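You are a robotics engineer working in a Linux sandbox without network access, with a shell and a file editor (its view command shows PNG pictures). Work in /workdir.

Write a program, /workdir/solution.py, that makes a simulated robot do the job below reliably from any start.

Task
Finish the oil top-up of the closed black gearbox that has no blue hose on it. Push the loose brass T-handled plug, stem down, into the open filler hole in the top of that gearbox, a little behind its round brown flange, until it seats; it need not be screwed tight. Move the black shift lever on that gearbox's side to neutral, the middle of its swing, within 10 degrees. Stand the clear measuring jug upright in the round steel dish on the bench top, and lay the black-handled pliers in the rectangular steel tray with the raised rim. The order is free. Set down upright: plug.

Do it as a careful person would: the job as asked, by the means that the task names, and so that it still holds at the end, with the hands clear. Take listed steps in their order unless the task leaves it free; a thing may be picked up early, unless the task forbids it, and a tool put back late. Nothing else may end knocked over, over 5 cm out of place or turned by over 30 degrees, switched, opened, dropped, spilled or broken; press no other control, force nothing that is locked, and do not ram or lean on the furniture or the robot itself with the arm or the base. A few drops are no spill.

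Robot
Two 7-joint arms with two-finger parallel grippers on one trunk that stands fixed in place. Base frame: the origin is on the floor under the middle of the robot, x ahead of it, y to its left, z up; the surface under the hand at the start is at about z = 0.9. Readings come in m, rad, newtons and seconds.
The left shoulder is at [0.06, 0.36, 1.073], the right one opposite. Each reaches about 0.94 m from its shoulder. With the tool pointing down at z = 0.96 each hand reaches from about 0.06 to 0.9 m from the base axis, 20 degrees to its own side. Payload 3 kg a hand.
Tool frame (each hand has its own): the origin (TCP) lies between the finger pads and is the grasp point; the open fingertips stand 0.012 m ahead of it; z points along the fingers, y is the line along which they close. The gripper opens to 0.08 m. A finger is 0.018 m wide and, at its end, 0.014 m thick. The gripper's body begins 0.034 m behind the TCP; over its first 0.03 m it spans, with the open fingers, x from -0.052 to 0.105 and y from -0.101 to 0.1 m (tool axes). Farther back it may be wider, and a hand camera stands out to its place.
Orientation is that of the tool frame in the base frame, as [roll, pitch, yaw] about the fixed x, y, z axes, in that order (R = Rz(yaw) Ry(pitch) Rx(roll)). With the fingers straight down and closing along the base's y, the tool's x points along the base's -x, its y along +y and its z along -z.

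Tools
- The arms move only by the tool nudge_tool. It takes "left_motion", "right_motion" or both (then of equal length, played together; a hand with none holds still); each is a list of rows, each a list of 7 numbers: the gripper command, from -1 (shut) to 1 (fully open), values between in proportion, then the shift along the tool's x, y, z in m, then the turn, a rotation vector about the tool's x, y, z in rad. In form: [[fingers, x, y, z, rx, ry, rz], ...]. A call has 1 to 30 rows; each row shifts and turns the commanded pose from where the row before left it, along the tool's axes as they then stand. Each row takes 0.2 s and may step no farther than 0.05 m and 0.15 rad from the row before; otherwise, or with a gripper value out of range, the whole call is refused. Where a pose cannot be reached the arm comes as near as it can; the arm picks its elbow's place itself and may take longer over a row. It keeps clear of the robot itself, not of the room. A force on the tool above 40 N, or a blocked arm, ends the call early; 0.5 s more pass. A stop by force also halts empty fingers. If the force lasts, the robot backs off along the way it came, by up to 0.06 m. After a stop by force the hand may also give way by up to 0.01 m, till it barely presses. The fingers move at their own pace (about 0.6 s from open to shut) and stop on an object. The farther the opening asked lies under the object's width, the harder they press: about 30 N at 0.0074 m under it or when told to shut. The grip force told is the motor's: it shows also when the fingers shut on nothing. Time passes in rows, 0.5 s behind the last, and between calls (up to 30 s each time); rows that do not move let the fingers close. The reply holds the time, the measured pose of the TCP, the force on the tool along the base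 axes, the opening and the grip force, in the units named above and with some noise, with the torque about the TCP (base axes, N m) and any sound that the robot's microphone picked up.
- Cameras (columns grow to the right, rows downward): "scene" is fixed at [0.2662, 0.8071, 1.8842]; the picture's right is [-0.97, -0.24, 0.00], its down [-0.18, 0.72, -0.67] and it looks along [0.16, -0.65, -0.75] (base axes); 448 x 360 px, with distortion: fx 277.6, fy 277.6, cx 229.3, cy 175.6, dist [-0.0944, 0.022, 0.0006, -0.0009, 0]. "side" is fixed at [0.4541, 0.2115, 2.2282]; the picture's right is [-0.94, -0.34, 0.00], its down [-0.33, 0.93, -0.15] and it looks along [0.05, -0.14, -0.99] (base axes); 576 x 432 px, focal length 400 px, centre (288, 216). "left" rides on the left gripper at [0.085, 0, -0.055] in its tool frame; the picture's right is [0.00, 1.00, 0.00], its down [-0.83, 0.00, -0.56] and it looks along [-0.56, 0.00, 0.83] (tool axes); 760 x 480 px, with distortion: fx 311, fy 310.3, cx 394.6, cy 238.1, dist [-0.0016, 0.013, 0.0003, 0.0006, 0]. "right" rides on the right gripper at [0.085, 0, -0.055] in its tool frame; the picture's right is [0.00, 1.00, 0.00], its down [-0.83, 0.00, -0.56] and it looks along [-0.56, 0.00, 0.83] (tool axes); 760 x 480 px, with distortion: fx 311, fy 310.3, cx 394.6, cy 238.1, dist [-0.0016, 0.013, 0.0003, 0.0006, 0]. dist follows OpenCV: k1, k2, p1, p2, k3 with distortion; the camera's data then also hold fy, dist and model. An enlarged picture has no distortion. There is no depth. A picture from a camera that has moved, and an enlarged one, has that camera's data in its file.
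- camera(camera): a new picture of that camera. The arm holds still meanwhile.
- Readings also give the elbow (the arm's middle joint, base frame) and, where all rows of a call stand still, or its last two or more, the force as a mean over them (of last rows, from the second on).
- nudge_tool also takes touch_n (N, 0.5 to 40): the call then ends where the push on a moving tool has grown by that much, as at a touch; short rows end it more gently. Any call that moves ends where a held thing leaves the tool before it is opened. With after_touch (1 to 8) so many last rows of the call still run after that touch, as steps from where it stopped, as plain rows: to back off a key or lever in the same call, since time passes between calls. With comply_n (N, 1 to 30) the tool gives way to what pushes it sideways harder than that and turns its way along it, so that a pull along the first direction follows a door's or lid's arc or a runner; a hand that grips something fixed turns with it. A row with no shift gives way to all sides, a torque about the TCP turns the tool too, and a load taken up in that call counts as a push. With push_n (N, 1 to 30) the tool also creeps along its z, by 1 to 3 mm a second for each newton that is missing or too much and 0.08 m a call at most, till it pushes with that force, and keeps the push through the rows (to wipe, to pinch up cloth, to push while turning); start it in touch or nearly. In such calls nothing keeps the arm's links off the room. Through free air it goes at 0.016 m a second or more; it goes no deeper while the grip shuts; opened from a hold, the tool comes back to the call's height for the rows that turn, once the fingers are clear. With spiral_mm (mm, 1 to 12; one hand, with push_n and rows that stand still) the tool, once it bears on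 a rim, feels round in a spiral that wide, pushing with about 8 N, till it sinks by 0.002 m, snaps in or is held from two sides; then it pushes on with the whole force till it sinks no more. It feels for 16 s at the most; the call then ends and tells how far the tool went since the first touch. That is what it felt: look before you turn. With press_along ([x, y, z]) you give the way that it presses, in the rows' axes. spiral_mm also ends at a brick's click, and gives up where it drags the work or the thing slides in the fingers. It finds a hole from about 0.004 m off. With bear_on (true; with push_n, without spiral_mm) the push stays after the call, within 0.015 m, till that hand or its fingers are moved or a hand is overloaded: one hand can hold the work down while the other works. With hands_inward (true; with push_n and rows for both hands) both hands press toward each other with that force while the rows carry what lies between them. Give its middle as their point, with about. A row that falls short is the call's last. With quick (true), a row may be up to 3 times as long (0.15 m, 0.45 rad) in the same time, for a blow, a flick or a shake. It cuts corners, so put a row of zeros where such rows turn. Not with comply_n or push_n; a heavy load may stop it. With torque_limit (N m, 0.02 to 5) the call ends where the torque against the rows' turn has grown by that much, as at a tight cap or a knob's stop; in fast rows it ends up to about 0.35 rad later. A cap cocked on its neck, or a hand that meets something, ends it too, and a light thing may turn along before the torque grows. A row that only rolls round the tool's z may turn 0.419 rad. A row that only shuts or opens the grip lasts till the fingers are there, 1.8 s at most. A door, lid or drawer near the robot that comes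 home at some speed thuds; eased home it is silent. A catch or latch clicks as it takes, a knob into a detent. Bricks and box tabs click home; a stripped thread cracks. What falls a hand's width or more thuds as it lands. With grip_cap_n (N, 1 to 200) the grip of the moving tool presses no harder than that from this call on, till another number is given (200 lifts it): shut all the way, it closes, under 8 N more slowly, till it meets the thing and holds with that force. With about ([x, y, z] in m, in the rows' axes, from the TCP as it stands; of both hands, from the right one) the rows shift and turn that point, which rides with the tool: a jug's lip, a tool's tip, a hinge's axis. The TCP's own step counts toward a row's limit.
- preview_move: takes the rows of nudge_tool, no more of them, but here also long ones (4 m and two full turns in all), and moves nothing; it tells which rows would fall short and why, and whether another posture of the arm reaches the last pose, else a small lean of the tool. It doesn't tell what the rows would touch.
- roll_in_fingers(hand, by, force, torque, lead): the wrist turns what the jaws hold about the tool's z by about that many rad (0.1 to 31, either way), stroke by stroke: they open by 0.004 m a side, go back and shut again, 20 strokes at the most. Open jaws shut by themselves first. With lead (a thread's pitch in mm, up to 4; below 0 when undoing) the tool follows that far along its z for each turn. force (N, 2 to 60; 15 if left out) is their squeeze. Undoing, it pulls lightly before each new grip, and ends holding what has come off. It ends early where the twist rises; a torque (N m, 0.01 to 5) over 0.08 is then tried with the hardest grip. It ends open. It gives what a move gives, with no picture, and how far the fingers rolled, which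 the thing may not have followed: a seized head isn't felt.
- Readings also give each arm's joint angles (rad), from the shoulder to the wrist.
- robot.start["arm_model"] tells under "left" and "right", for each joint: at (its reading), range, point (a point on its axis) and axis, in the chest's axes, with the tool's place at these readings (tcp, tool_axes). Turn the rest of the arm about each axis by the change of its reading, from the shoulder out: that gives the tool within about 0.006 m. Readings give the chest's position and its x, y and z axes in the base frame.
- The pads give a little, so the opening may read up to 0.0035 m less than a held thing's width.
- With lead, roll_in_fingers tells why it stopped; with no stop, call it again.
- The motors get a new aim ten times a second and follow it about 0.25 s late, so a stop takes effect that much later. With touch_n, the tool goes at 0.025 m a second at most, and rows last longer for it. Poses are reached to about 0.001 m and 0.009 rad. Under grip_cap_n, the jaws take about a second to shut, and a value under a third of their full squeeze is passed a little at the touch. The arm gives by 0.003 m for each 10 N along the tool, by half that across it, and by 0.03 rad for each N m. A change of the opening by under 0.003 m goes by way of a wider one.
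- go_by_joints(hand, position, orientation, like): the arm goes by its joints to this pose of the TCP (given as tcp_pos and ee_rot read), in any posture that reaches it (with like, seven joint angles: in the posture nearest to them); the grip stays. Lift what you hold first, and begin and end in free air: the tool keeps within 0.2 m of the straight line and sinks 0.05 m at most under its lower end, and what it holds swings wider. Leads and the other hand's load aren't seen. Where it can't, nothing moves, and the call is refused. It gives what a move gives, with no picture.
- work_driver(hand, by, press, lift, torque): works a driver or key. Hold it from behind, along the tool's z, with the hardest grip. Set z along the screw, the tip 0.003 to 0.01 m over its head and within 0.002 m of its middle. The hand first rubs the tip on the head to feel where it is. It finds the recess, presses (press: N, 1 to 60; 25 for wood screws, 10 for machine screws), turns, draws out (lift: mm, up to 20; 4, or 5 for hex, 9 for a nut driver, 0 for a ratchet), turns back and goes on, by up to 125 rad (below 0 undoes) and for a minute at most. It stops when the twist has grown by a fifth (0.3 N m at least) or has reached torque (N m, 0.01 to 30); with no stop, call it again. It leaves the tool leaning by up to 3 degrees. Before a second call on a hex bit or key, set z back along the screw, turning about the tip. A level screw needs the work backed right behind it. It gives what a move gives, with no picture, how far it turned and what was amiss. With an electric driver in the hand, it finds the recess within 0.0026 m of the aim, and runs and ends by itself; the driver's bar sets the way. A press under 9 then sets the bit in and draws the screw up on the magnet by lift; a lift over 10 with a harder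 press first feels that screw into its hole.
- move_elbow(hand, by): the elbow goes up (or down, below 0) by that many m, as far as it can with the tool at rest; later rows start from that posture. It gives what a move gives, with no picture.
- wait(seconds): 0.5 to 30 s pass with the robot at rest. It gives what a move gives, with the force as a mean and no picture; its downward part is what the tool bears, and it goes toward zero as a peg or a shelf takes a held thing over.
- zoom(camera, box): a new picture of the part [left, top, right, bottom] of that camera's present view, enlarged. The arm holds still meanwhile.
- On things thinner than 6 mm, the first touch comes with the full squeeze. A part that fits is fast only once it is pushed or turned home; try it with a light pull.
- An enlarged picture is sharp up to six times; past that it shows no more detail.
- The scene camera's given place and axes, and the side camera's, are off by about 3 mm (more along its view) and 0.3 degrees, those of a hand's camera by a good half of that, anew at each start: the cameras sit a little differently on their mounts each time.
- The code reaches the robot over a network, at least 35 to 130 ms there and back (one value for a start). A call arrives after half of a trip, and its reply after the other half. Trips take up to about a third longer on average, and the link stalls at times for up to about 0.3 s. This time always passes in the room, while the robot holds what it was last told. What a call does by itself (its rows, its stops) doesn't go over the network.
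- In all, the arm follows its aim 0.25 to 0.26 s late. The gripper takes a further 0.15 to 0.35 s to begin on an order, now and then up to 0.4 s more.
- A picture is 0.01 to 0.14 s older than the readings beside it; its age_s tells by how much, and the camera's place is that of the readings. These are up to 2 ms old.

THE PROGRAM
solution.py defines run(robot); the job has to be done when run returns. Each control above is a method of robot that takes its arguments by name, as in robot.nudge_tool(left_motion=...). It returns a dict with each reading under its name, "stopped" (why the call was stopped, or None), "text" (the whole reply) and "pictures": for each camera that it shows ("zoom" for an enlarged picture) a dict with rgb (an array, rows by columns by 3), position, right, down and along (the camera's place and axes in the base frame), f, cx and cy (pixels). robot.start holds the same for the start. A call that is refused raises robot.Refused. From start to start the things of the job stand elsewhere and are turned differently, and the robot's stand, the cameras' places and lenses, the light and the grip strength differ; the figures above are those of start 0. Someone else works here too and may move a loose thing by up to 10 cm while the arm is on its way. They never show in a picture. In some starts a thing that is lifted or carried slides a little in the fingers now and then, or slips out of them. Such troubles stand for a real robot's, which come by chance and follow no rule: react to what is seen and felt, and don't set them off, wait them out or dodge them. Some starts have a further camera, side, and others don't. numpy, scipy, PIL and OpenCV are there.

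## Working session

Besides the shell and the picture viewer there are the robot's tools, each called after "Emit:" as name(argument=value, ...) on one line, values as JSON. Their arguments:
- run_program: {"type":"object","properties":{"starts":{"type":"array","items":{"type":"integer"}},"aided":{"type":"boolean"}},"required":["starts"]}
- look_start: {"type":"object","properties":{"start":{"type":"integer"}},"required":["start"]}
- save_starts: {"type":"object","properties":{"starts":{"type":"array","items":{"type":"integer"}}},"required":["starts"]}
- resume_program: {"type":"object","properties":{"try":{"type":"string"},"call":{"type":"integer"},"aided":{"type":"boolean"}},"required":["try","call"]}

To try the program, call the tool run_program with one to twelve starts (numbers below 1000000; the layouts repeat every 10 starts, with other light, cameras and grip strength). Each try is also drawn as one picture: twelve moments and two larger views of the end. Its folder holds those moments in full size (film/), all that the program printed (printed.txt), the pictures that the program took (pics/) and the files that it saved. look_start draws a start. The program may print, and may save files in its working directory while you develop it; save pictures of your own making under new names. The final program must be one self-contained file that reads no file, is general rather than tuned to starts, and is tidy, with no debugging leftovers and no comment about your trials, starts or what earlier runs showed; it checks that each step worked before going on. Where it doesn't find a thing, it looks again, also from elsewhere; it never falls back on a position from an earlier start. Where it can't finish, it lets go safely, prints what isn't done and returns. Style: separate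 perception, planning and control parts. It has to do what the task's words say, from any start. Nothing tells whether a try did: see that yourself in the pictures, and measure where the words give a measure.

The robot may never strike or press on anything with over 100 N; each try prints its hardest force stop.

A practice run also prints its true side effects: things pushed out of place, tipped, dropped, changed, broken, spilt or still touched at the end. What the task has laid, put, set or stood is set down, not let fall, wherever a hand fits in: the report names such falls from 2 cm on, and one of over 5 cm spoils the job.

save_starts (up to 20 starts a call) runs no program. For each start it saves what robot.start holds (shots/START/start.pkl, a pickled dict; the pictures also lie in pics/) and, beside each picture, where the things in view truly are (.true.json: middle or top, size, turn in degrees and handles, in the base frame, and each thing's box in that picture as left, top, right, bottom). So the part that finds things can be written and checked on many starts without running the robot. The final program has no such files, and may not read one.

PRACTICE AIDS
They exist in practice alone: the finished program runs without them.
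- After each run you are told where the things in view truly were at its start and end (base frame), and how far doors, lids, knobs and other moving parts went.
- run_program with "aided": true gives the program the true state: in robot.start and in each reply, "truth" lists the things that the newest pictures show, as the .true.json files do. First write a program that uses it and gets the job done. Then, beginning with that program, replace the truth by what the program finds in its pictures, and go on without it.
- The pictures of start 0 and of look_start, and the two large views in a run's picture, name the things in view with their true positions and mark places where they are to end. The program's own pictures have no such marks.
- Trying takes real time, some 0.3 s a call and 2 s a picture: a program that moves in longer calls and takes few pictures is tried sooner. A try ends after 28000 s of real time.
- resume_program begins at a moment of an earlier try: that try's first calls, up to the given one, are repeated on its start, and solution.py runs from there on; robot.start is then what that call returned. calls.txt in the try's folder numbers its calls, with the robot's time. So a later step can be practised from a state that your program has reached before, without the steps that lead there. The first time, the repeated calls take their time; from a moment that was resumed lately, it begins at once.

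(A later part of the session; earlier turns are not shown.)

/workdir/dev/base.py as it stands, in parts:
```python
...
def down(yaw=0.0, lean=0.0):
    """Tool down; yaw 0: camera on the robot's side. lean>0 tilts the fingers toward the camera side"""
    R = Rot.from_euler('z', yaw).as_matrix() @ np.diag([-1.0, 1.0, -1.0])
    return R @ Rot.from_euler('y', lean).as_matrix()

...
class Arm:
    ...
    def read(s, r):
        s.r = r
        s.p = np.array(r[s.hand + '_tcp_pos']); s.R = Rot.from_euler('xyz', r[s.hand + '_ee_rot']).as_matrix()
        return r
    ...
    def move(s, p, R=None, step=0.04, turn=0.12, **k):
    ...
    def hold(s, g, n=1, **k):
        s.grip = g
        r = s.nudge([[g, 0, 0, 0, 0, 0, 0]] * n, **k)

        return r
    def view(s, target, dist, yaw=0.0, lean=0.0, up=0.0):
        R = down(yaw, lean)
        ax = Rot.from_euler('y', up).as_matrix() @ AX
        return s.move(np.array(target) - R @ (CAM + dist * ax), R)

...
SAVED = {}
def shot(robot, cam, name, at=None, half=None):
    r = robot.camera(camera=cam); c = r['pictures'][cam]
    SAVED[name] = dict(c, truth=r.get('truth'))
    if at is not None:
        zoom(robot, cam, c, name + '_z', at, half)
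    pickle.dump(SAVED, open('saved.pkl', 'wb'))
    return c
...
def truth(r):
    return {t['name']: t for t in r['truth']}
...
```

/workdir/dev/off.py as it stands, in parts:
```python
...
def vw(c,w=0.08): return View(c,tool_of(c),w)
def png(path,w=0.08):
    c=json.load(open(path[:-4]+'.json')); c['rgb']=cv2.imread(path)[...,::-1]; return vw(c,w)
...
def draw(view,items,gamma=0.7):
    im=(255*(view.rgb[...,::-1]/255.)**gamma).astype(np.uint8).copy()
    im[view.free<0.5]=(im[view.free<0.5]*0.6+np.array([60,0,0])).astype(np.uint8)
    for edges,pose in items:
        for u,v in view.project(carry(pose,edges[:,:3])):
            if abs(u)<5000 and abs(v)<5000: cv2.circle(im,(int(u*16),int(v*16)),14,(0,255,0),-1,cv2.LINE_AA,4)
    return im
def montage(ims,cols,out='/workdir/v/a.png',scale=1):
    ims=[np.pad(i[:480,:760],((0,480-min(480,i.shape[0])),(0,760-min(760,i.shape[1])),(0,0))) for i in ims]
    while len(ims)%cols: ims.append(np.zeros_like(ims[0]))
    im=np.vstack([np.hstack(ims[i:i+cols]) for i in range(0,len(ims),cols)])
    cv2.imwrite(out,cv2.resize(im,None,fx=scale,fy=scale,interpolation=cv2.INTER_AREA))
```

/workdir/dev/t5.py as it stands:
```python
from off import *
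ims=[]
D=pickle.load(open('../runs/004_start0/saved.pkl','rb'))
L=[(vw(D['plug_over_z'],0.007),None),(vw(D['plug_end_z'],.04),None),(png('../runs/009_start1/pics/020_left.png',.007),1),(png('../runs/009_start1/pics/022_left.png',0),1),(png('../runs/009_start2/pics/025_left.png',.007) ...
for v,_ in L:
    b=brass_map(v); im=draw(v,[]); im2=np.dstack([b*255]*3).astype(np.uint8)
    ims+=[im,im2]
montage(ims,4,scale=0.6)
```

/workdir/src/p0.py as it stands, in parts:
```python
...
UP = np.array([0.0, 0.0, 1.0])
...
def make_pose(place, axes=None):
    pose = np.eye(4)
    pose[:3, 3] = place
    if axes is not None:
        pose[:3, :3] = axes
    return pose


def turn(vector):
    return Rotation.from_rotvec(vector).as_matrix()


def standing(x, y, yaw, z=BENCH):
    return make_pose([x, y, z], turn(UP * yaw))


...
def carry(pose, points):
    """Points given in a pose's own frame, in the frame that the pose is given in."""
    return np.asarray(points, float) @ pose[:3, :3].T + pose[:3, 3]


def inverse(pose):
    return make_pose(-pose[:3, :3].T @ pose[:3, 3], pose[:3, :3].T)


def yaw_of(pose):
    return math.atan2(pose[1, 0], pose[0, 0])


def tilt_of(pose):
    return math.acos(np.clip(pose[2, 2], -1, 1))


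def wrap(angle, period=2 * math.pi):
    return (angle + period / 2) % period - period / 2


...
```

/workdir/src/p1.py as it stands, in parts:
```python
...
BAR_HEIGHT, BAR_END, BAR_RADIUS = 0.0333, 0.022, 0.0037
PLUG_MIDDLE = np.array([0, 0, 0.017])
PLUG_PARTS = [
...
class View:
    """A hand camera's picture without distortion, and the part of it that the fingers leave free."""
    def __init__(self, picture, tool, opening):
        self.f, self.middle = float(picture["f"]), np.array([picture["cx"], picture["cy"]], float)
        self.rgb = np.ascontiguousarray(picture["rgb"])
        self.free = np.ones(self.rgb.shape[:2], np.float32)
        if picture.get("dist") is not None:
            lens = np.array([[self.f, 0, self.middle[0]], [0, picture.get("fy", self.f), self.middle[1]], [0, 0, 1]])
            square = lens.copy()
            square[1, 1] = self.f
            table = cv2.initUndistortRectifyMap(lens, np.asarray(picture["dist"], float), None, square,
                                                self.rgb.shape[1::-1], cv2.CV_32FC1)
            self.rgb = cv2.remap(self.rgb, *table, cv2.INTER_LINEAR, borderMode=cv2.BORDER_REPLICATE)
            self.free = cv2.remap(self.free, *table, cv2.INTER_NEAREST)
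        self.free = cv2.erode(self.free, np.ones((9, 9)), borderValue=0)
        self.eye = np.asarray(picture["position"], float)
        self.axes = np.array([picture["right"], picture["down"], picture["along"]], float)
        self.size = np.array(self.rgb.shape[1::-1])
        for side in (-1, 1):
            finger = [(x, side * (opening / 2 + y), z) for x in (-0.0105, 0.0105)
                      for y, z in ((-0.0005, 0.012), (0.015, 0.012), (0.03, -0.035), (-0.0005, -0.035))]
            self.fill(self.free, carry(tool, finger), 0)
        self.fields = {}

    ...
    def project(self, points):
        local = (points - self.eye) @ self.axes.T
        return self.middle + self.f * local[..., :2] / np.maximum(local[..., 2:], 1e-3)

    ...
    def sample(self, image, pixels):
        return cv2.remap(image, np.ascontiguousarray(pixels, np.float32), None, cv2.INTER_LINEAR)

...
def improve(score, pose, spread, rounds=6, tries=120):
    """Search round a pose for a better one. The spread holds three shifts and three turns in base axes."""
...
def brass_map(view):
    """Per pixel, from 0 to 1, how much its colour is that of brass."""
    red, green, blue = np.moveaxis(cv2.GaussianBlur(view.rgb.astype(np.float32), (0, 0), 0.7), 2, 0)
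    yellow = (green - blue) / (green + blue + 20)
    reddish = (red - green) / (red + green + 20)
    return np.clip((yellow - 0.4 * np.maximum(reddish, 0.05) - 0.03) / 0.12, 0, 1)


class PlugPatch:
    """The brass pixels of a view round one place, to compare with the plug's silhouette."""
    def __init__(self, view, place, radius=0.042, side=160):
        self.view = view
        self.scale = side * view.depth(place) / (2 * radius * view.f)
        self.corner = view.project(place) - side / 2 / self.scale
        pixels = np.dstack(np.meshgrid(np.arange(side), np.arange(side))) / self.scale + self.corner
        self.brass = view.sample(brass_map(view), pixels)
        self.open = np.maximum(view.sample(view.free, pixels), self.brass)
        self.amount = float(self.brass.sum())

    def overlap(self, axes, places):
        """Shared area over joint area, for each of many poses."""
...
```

View /workdir/v/a.png

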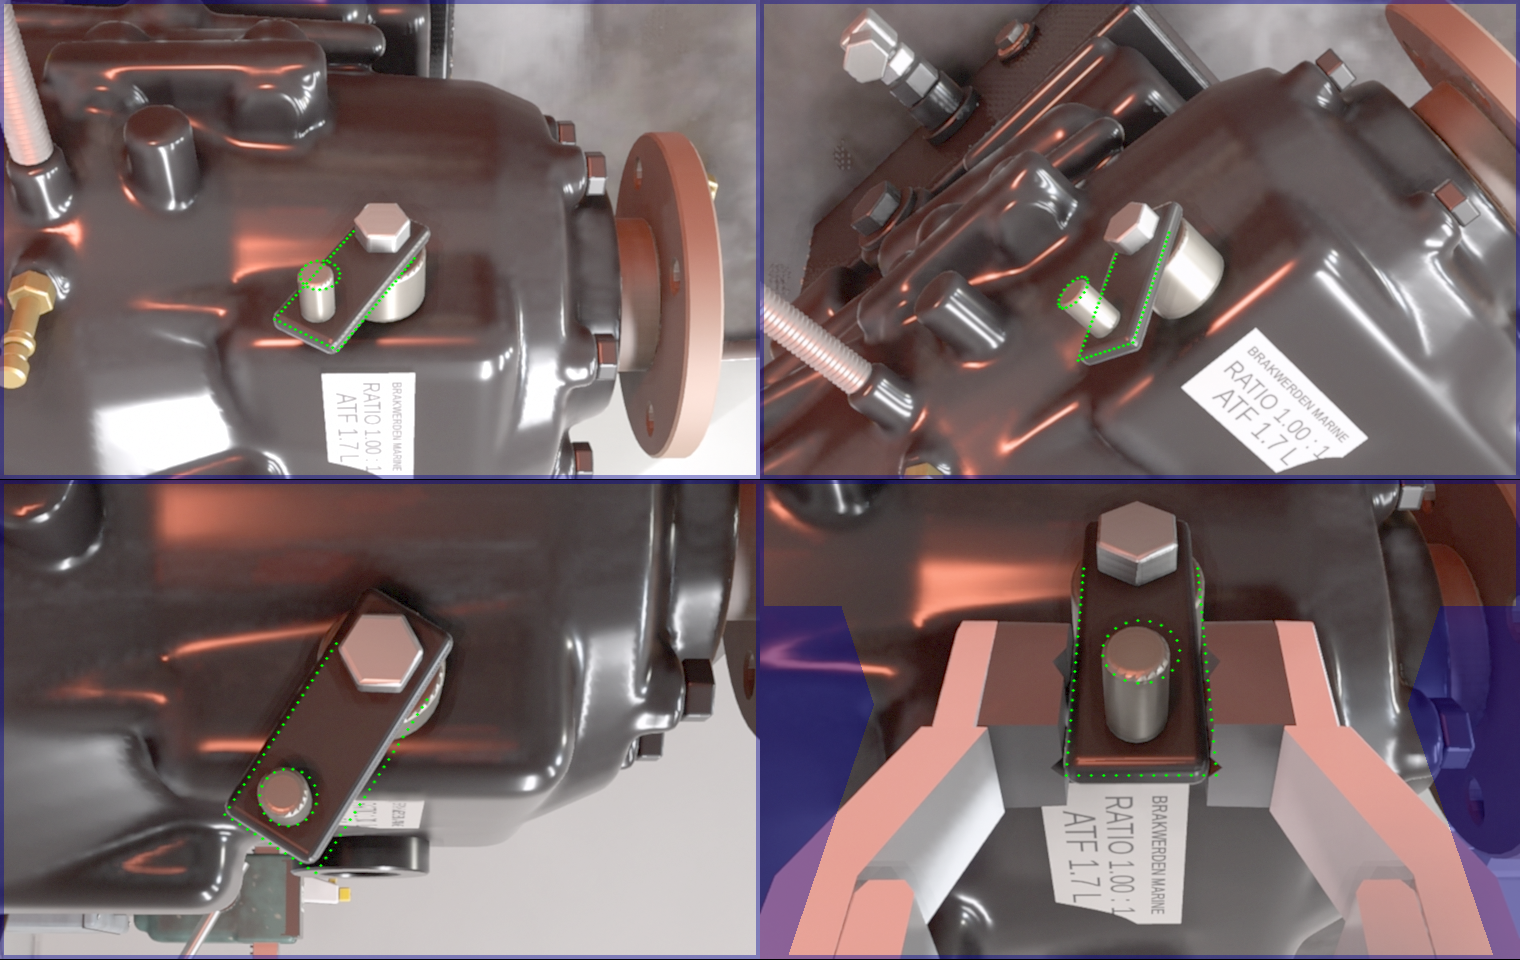

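```bash
cd /workdir/dev; sed -i "s#png('../runs/009_start5/pics/010_left.png'#png(sorted(glob.glob('../runs/009_start5/pics/*_left.png'))[3]#" t5.py; python t5.py
```

```text
(no output)
```

View /workdir/v/a.png

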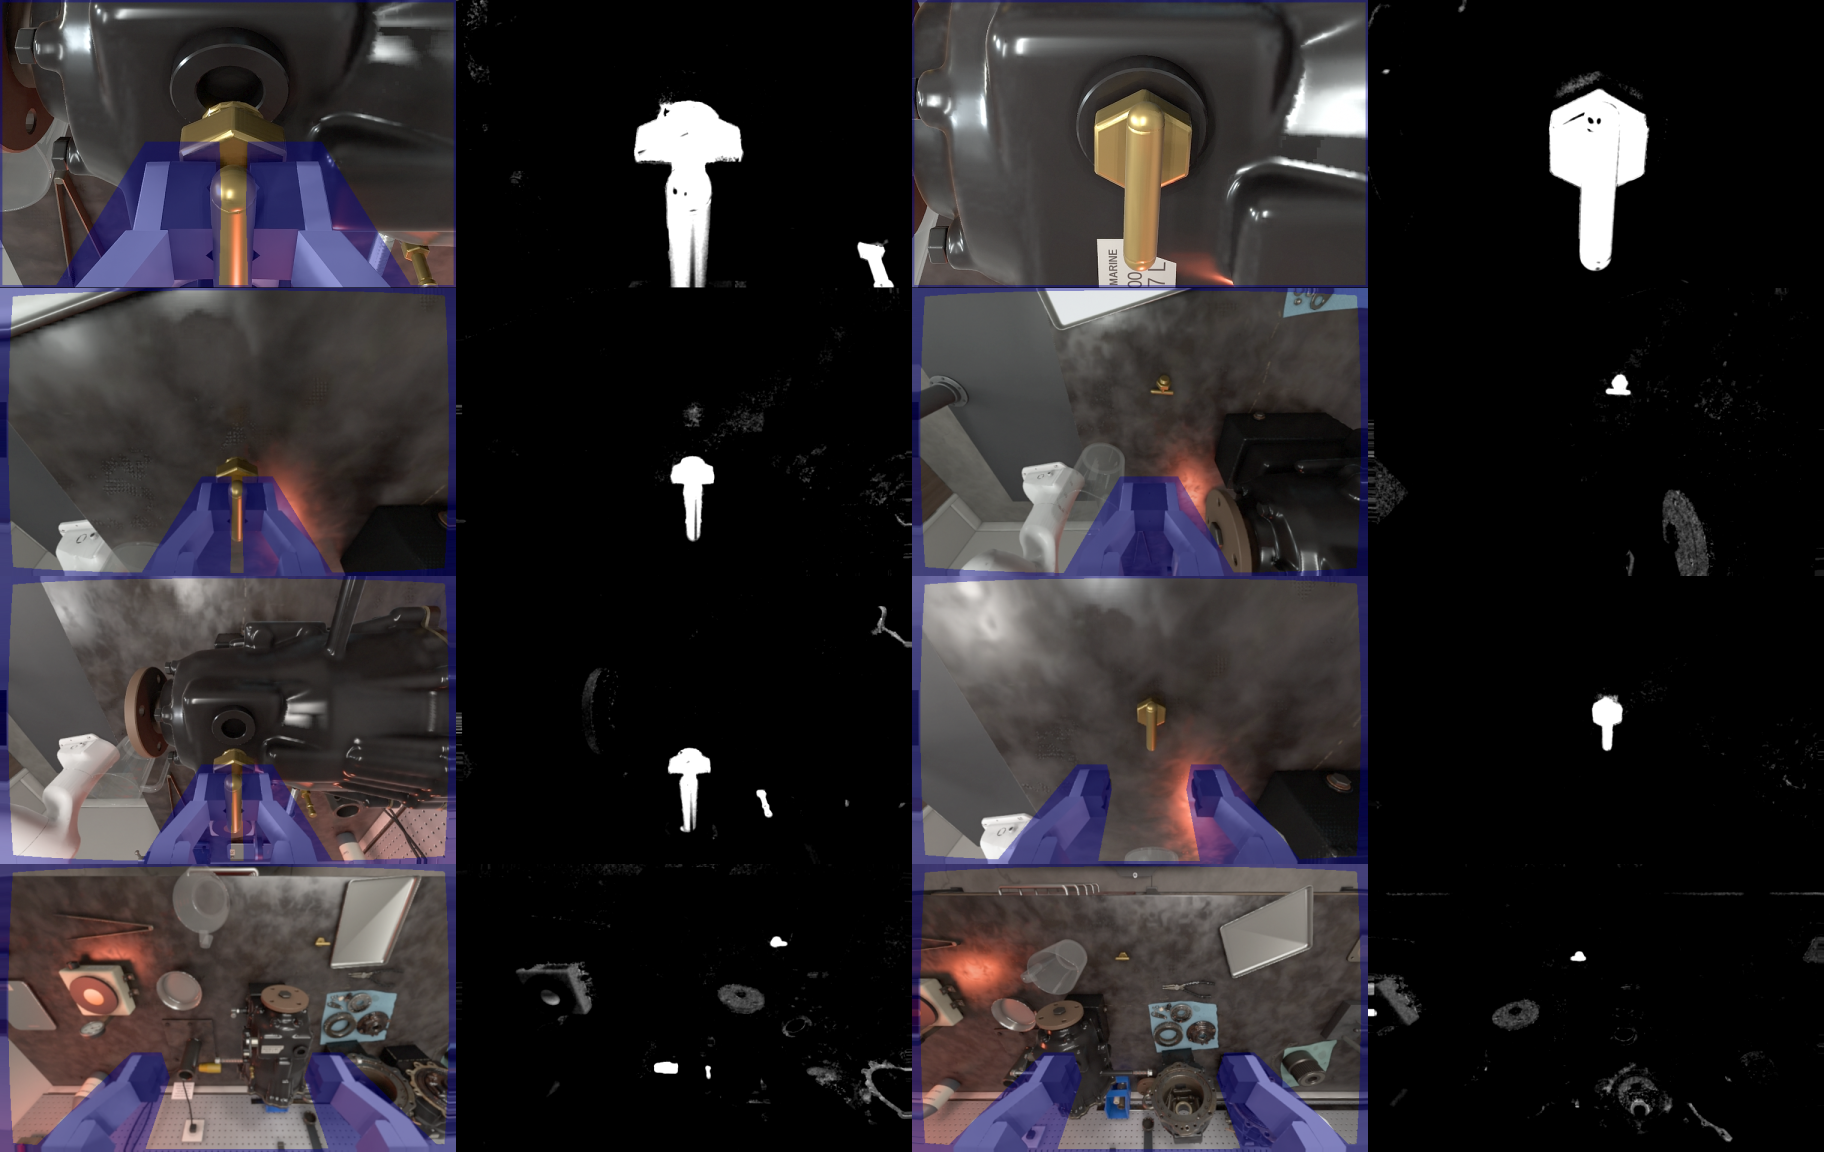

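```bash
cd /workdir; python - <<'EOF'
s=open('src/p1.py').read()
s=s.replace("for x in (-0.0105, 0.0105)\n                      for y, z in ((-0.0005, 0.012), (0.015, 0.012), (0.03, -0.035), (-0.0005, -0.035))]","for x in (-0.009, 0.009)\n                      for y, z in ((0, 0.01), (0.015, 0.01), (0.03, -0.035), (0, -0.035))]")
s=s.replace("- 0.03) / 0.12, 0, 1)","- 0.06) / 0.12, 0, 1)")
s=s.replace("self.brass = view.sample(brass_map(view), pixels)","self.brass = cv2.morphologyEx(view.sample(brass_map(view), pixels), cv2.MORPH_CLOSE, np.ones((3, 3)))")
s+='''

def fit_plug(views, pose, spread, stages=2):
    """The pose near the given one at which the plug covers the brass pixels best, and that overlap."""
    to_middle = make_pose(PLUG_MIDDLE)
    pose = pose @ to_middle
    patches = [PlugPatch(view, pose[:3, 3]) for view in views]

    def score(axes, middles):
        return sum(patch.overlap(axes, middles - axes @ PLUG_MIDDLE) for patch in patches) / len(patches)

    for stage in range(stages):
        pose = improve(score, pose, np.multiply(spread, 0.35 ** stage), 5, 64)
    return pose @ inverse(to_middle), float(score(pose[None, :3, :3], pose[None, :3, 3])[0])


def plug_near(views, middle):
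    """The plug's pose, standing or lying, from two views of the place of its middle, and its overlap."""
    rests = [turn(UP * yaw) @ turn([tilt, 0, 0]) for tilt, period in ((0, math.pi), (PLUG_LYING, 2 * math.pi))
             for yaw in np.arange(0, period - 0.1, math.pi / 8)]
    rests = np.array(rests)
    scores = sum(PlugPatch(view, middle).overlap(rests, middle - rests @ PLUG_MIDDLE) for view in views)
    fits = [fit_plug(views, make_pose(middle - axes @ PLUG_MIDDLE, axes), [0.003] * 3 + [0.12] * 3, 1)
            for axes in rests[np.argsort(-scores)[:4]]]
    return fit_plug(views, max(fits, key=lambda fit: fit[1])[0], [0.001] * 3 + [0.06] * 3)
'''
s=s.replace("PLUG_MIDDLE = ","PLUG_LYING = math.radians(113)\nPLUG_MIDDLE = ")
open('src/p1.py','w').write(s)
EOF
cat > dev/e7.py <<'EOF'
def G(w): return float(np.clip(w / 0.04 - 1, -1, 1))
def zv(robot, A, at, half, name):
    c = shot(robot, A.hand, name, at, half)
    return View(SAVED[name + '_z'], make_pose(A.p, A.R), A.r[A.hand + '_gripper_width'])
def tr(robot, tag, A):
    t = truth(robot.camera(camera=A.hand)).get('oil filler plug')
    print(tag, t and (t['centre'], t['yaw'], t['tilt'], t['foot_top_z']), 'w', A.r['left_gripper_width'], A.r['left_grasp_force'], A.p.round(4))
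def run(robot):
    global T
    r = robot.wait(seconds=0.5); robot.start.update(r)
    L = Arm(robot, 'left'); L.grip = G(0.06)
    c = np.array([0.404, 0.075, 0.912])
    L.move(c + [0, 0.02, 0.12], down(-np.pi / 2)); v1 = zv(robot, L, c, 0.06, 'a')
    L.move(c + [0.0, -0.05, 0.12], down(-np.pi / 2 + 0.6)); v2 = zv(robot, L, c, 0.06, 'b')
    P, s = plug_near([v1, v2], c); bar = carry(P, [0, 0, BAR_HEIGHT])
    print(s, 'bar', bar.round(4), np.degrees([tilt_of(P), yaw_of(P)]), carry(P, PLUG_MIDDLE))
    yaw = wrap(yaw_of(P), np.pi) - np.pi / 2
    L.move([bar[0], bar[1], 0.93], down(yaw)); L.move([bar[0], bar[1], 0.905], step=0.003, touch_n=3); print('touch', L.p)
    L.move(L.p + [0, 0, 0.0005])
    r = L.hold(-1, 1, grip_cap_n=4); r = L.hold(-1, 3); tr(robot, 'grip', L)
    L.move(L.p + [0, 0, 0.02], step=0.004); tr(robot, 'lift20', L)
    L.move(L.p + [0, 0, 0.02], step=0.004); tr(robot, 'lift40', L); zv(robot, L, L.p, 0.05, 'c')
    for cap in (2, 1):
        L.hold(-1, 4, grip_cap_n=cap); tr(robot, f'cap{cap}', L)
    zv(robot, L, L.p, 0.05, 'd')
    L.move([bar[0], bar[1], 0.92], step=0.003, touch_n=1.5); tr(robot, 'down', L)
    L.hold(G(0.06), 1, grip_cap_n=200); L.move(L.p + [0, 0, 0.05]); tr(robot, 'end', L)
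EOF
cat src/p0.py src/p1.py dev/base.py dev/e7.py > solution.py
```

```text
(no output)
```

Emit:
resume_program(try="009_start1", call=19, aided=true)

```text
start 1: the program ran to its end; ended at 48 s after 30 calls; force stops 0; side effects: gearbox b/cap tipped; gearbox b/cap was dropped, not set down; picture: runs/010_start1/film.png
truly, at the start (base frame, m): oil filler plug middle [0.39, 0.1, 0.918], turned -90.0 degrees; bolted gearbox middle [0.636, -0.02, 1.065], turned 90.0 degrees; bolted shift lever middle [0.565, -0.118, 1.171], turned to 31.9 degrees (shut -32.0, open 32.0); measuring jug middle [0.27, -0.122, 0.972], turned -90.0 degrees; parts dish top [0.62, -0.314, 0.914], turned -57.0 degrees; circlip pliers middle [0.522, 0.319, 0.905], turned -90.0 degrees; drying tray top [0.336, 0.28, 0.901], turned 15.0 degrees; outer mounting bolt middle [0.65, 0.183, 1.149], turned to 0.0 degrees (shut 0.0, open 9474.0); bolt shank middle [0.65, 0.157, 1.149], slid to 0.0 (shut 0.0, open 0.042); bolted output coupling middle [0.47, -0.04, 1.112], turned to 0.0 degrees (shut 0.0, open 360.0); clutch spring middle [0.812, 0.247, 1.189], turned -82.0 degrees; clutch spring middle [0.8, 0.337, 1.195], turned -82.0 degrees; clutch spring middle [0.815, 0.225, 1.165], turned -82.0 degrees; clutch spring middle [0.796, 0.363, 1.174], turned -82.0 degrees
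truly, at the end (base frame, m): oil filler plug middle [0.359, 0.164, 0.91], turned -168.0 degrees; bolted gearbox middle [0.636, -0.02, 1.065], turned 90.0 degrees; bolted shift lever middle [0.565, -0.118, 1.171], turned to 31.9 degrees (shut -32.0, open 32.0); measuring jug middle [0.27, -0.122, 0.972], turned -90.0 degrees; parts dish top [0.62, -0.314, 0.914], turned -57.0 degrees; circlip pliers middle [0.522, 0.319, 0.905], turned -90.0 degrees; drying tray top [0.336, 0.28, 0.901], turned 15.0 degrees; bolted output coupling middle [0.47, -0.04, 1.112], turned to 0.0 degrees (shut 0.0, open 360.0); drying tray middle [0.336, 0.28, 0.909], turned 15.0 degrees; breather middle [0.592, 0.233, 0.907], turned 37.0 degrees; neutral switch middle [0.589, 0.253, 0.91], turned -135.0 degrees; shift arm middle [0.63, 0.22, 0.908], turned -109.0 degrees; pliers handle middle [0.492, 0.337, 0.906], turned to -0.0 degrees (shut 0.0, open 14.0); pump drive gear middle [0.611, 0.304, 0.907], turned -96.0 degrees; bolt shank middle [0.65, 0.157, 1.149], slid to 0.0 (shut 0.0, open 0.042); pump ring gear middle [0.616, 0.304, 0.907], turned -95.0 degrees
truly, parts that move: bolted shift lever turns from -32 (shut) to 32 (open) degrees: 31.9 at the start, 31.9 to 31.9 on the way, 31.9 at the end; outer mounting bolt turns from 0 (shut) to 9474 (open) degrees: 0 at the start, 0 to 0 on the way, 0 at the end; bolt shank slides from 0 (shut) to 42 (open) mm: 0 at the start, 0 to 0 on the way, 0 at the end; bolted output coupling turns from 0 (shut) to 360 (open) degrees: 0 at the start, 0 to 0 on the way, 0 at the end; inner mounting bolt turns from 0 (shut) to 14283 (open) degrees: 0 at the start, 0 to 0 on the way, 0 at the end; bolt shank slides from 0 (shut) to 63 (open) mm: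 0 at the start, 0 to 0 on the way, 0 at the end; pliers handle turns from 0 (shut) to 14 (open) degrees: -0 at the start, -0 to -0 on the way, -0 at the end
0.0 bar [0.4026 0.0765 0.9256] [6.4327896  1.55831166] [0.40415854 0.07550769 0.90943998]
touch [0.403  0.0773 0.9124]
grip ([0.359, 0.164, 0.91], -168.0, 113, [0.892, 0.928]) w 0.0 5.3 [0.4029 0.0772 0.9124]
lift20 ([0.359, 0.164, 0.91], -168.0, 113, [0.892, 0.928]) w 0.0 5.8 [0.4025 0.0765 0.932 ]
lift40 ([0.359, 0.164, 0.91], -168.0, 113, [0.892, 0.928]) w 0.0 6.2 [0.4022 0.0766 0.9519]
cap2 ([0.359, 0.164, 0.91], -168.0, 113, [0.892, 0.928]) w 0.0 5.8 [0.4022 0.0766 0.9518]
cap1 ([0.359, 0.164, 0.91], -168.0, 113, [0.892, 0.928]) w 0.0 5.6 [0.4022 0.0766 0.9518]
down ([0.359, 0.164, 0.91], -168.0, 113, [0.892, 0.928]) w 0.0 6.0 [0.4022 0.0763 0.9201]
end ([0.359, 0.164, 0.91], -168.0, 113, [0.892, 0.928]) w 0.0606 0.1 [0.4012 0.0762 0.9703]
```

```bash
cd /workdir; sed -i "s/c = np.array(\[0.404, 0.075, 0.912\])/c = np.array(truth(robot.camera(camera='left'))['oil filler plug']['centre'])/" dev/e7.py; cat src/p0.py src/p1.py dev/base.py dev/e7.py > solution.py
```

```text
(no output)
```

Emit:
resume_program(try="009_start1", call=19, aided=true)

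```text
start 1: the program ran to its end; ended at 44 s after 31 calls; force stops 0; side effects: none; picture: runs/011_start1/film.png
truly, at the start (base frame, m): oil filler plug middle [0.39, 0.1, 0.918], turned -90.0 degrees; bolted gearbox middle [0.636, -0.02, 1.065], turned 90.0 degrees; bolted shift lever middle [0.565, -0.118, 1.171], turned to 31.9 degrees (shut -32.0, open 32.0); measuring jug middle [0.27, -0.122, 0.972], turned -90.0 degrees; parts dish top [0.62, -0.314, 0.914], turned -57.0 degrees; circlip pliers middle [0.522, 0.319, 0.905], turned -90.0 degrees; drying tray top [0.336, 0.28, 0.901], turned 15.0 degrees; outer mounting bolt middle [0.65, 0.183, 1.149], turned to 0.0 degrees (shut 0.0, open 9474.0); bolt shank middle [0.65, 0.157, 1.149], slid to 0.0 (shut 0.0, open 0.042); bolted output coupling middle [0.47, -0.04, 1.112], turned to 0.0 degrees (shut 0.0, open 360.0); clutch spring middle [0.812, 0.247, 1.189], turned -82.0 degrees; clutch spring middle [0.8, 0.337, 1.195], turned -82.0 degrees; clutch spring middle [0.815, 0.225, 1.165], turned -82.0 degrees; clutch spring middle [0.796, 0.363, 1.174], turned -82.0 degrees
truly, at the end (base frame, m): oil filler plug middle [0.36, 0.165, 0.918], turned -168.0 degrees; bolted gearbox middle [0.636, -0.02, 1.065], turned 90.0 degrees; bolted shift lever middle [0.565, -0.118, 1.171], turned to 31.9 degrees (shut -32.0, open 32.0); measuring jug middle [0.27, -0.122, 0.972], turned -90.0 degrees; parts dish top [0.62, -0.314, 0.914], turned -57.0 degrees; circlip pliers middle [0.522, 0.319, 0.905], turned -90.0 degrees; drying tray top [0.336, 0.28, 0.901], turned 15.0 degrees; drying tray middle [0.336, 0.28, 0.909], turned 15.0 degrees; pliers handle middle [0.492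, 0.337, 0.906], turned to -0.0 degrees (shut 0.0, open 14.0); neutral switch middle [0.589, 0.253, 0.91], turned -135.0 degrees; breather middle [0.592, 0.233, 0.907], turned 37.0 degrees; bolted output coupling middle [0.47, -0.04, 1.112], turned to 0.0 degrees (shut 0.0, open 360.0); shift arm middle [0.63, 0.22, 0.908], turned -109.0 degrees; pump drive gear middle [0.611, 0.304, 0.907], turned -96.0 degrees; pump ring gear middle [0.616, 0.304, 0.907], turned -95.0 degrees; outer mounting bolt middle [0.65, 0.183, 1.149], turned to 0.0 degrees (shut 0.0, open 9474.0)
truly, parts that move: bolted shift lever turns from -32 (shut) to 32 (open) degrees: 31.9 at the start, 31.9 to 31.9 on the way, 31.9 at the end; outer mounting bolt turns from 0 (shut) to 9474 (open) degrees: 0 at the start, 0 to 0 on the way, 0 at the end; bolt shank slides from 0 (shut) to 42 (open) mm: 0 at the start, 0 to 0 on the way, 0 at the end; bolted output coupling turns from 0 (shut) to 360 (open) degrees: 0 at the start, 0 to 0 on the way, 0 at the end; pliers handle turns from 0 (shut) to 14 (open) degrees: -0 at the start, -0 to -0 on the way, -0 at the end
0.9023478031158447 bar [0.3562 0.1791 0.9031] [ 112.69735529 -167.51978984] [0.35949425 0.16438363 0.90943436]
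touch [0.3565 0.1796 0.9123]
grip ([0.36, 0.164, 0.91], -168.0, 113, [0.892, 0.928]) w 0.0432 5.0 [0.3567 0.1795 0.9131]
lift20 ([0.359, 0.165, 0.916], -168.0, 59, [0.896, 0.936]) w 0.0432 4.5 [0.356  0.1793 0.9327]
lift40 ([0.357, 0.17, 0.932], -168.0, 32, [0.91, 0.954]) w 0.0432 4.5 [0.3554 0.1796 0.9533]
cap2 ([0.357, 0.17, 0.932], -168.0, 32, [0.91, 0.953]) w 0.0432 4.7 [0.3555 0.1796 0.9532]
cap1 ([0.357, 0.172, 0.93], -168.0, 22, [0.908, 0.951]) w 0.0433 4.4 [0.3555 0.1796 0.9528]
down ([0.358, 0.172, 0.92], -168.0, 22, [0.898, 0.942]) w 0.0433 4.1 [0.3564 0.1793 0.9426]
end ([0.36, 0.165, 0.918], -168.0, 0, [0.9, 0.937]) w 0.0603 0.1 [0.355  0.1794 0.9936]
```

```bash
cd /workdir/dev; cat > t6.py <<'EOF'
from off import *
import itertools
B=[((-0.108,-0.095,0.154),(-0.085,0.022,0.27)),((-0.085,-0.112,0.11),(0.22,0.055,0.295)),((0.02,-0.15,0.11),(0.22,0.08,0.33)),((-0.08,-0.125,0),(0.12,0.055,0.11)),((0.07,-0.215,0.236),(0.096,0.195,0.26))]
def boxes(v,P):
    im=draw(v,[],0.5)
    for k,(lo,hi) in enumerate(B):
        C=np.array(list(itertools.product(*zip(lo,hi)))); px=v.project(carry(P,C))
        for i in range(8):
            for j in range(i):
                if bin(i^j).count('1')==1: cv2.line(im,tuple(px[i].astype(int)),tuple(px[j].astype(int)),[(0,255,0),(0,255,255),(255,255,0),(255,0,255),(0,0,255)][k],1)
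    return im
D=pickle.load(open('../runs/002_start0/saved.pkl','rb')); D.update(pickle.load(open('../runs/003_start0/saved.pkl','rb')))
P=standing(.617,.0463,0)
ims=[boxes(vw(D[k]),P) for k in('lever2','hole4','plug1','jug0')]
ims+=[boxes(png('../runs/009_start1/pics/022_left.png',0),standing(.567,-.0035,0)),boxes(png('../shots/3/pics/000_right.png'),standing(.617,-.1035,0))]
montage(ims,2)
EOF
python t6.py
```

```text
(no output)
```

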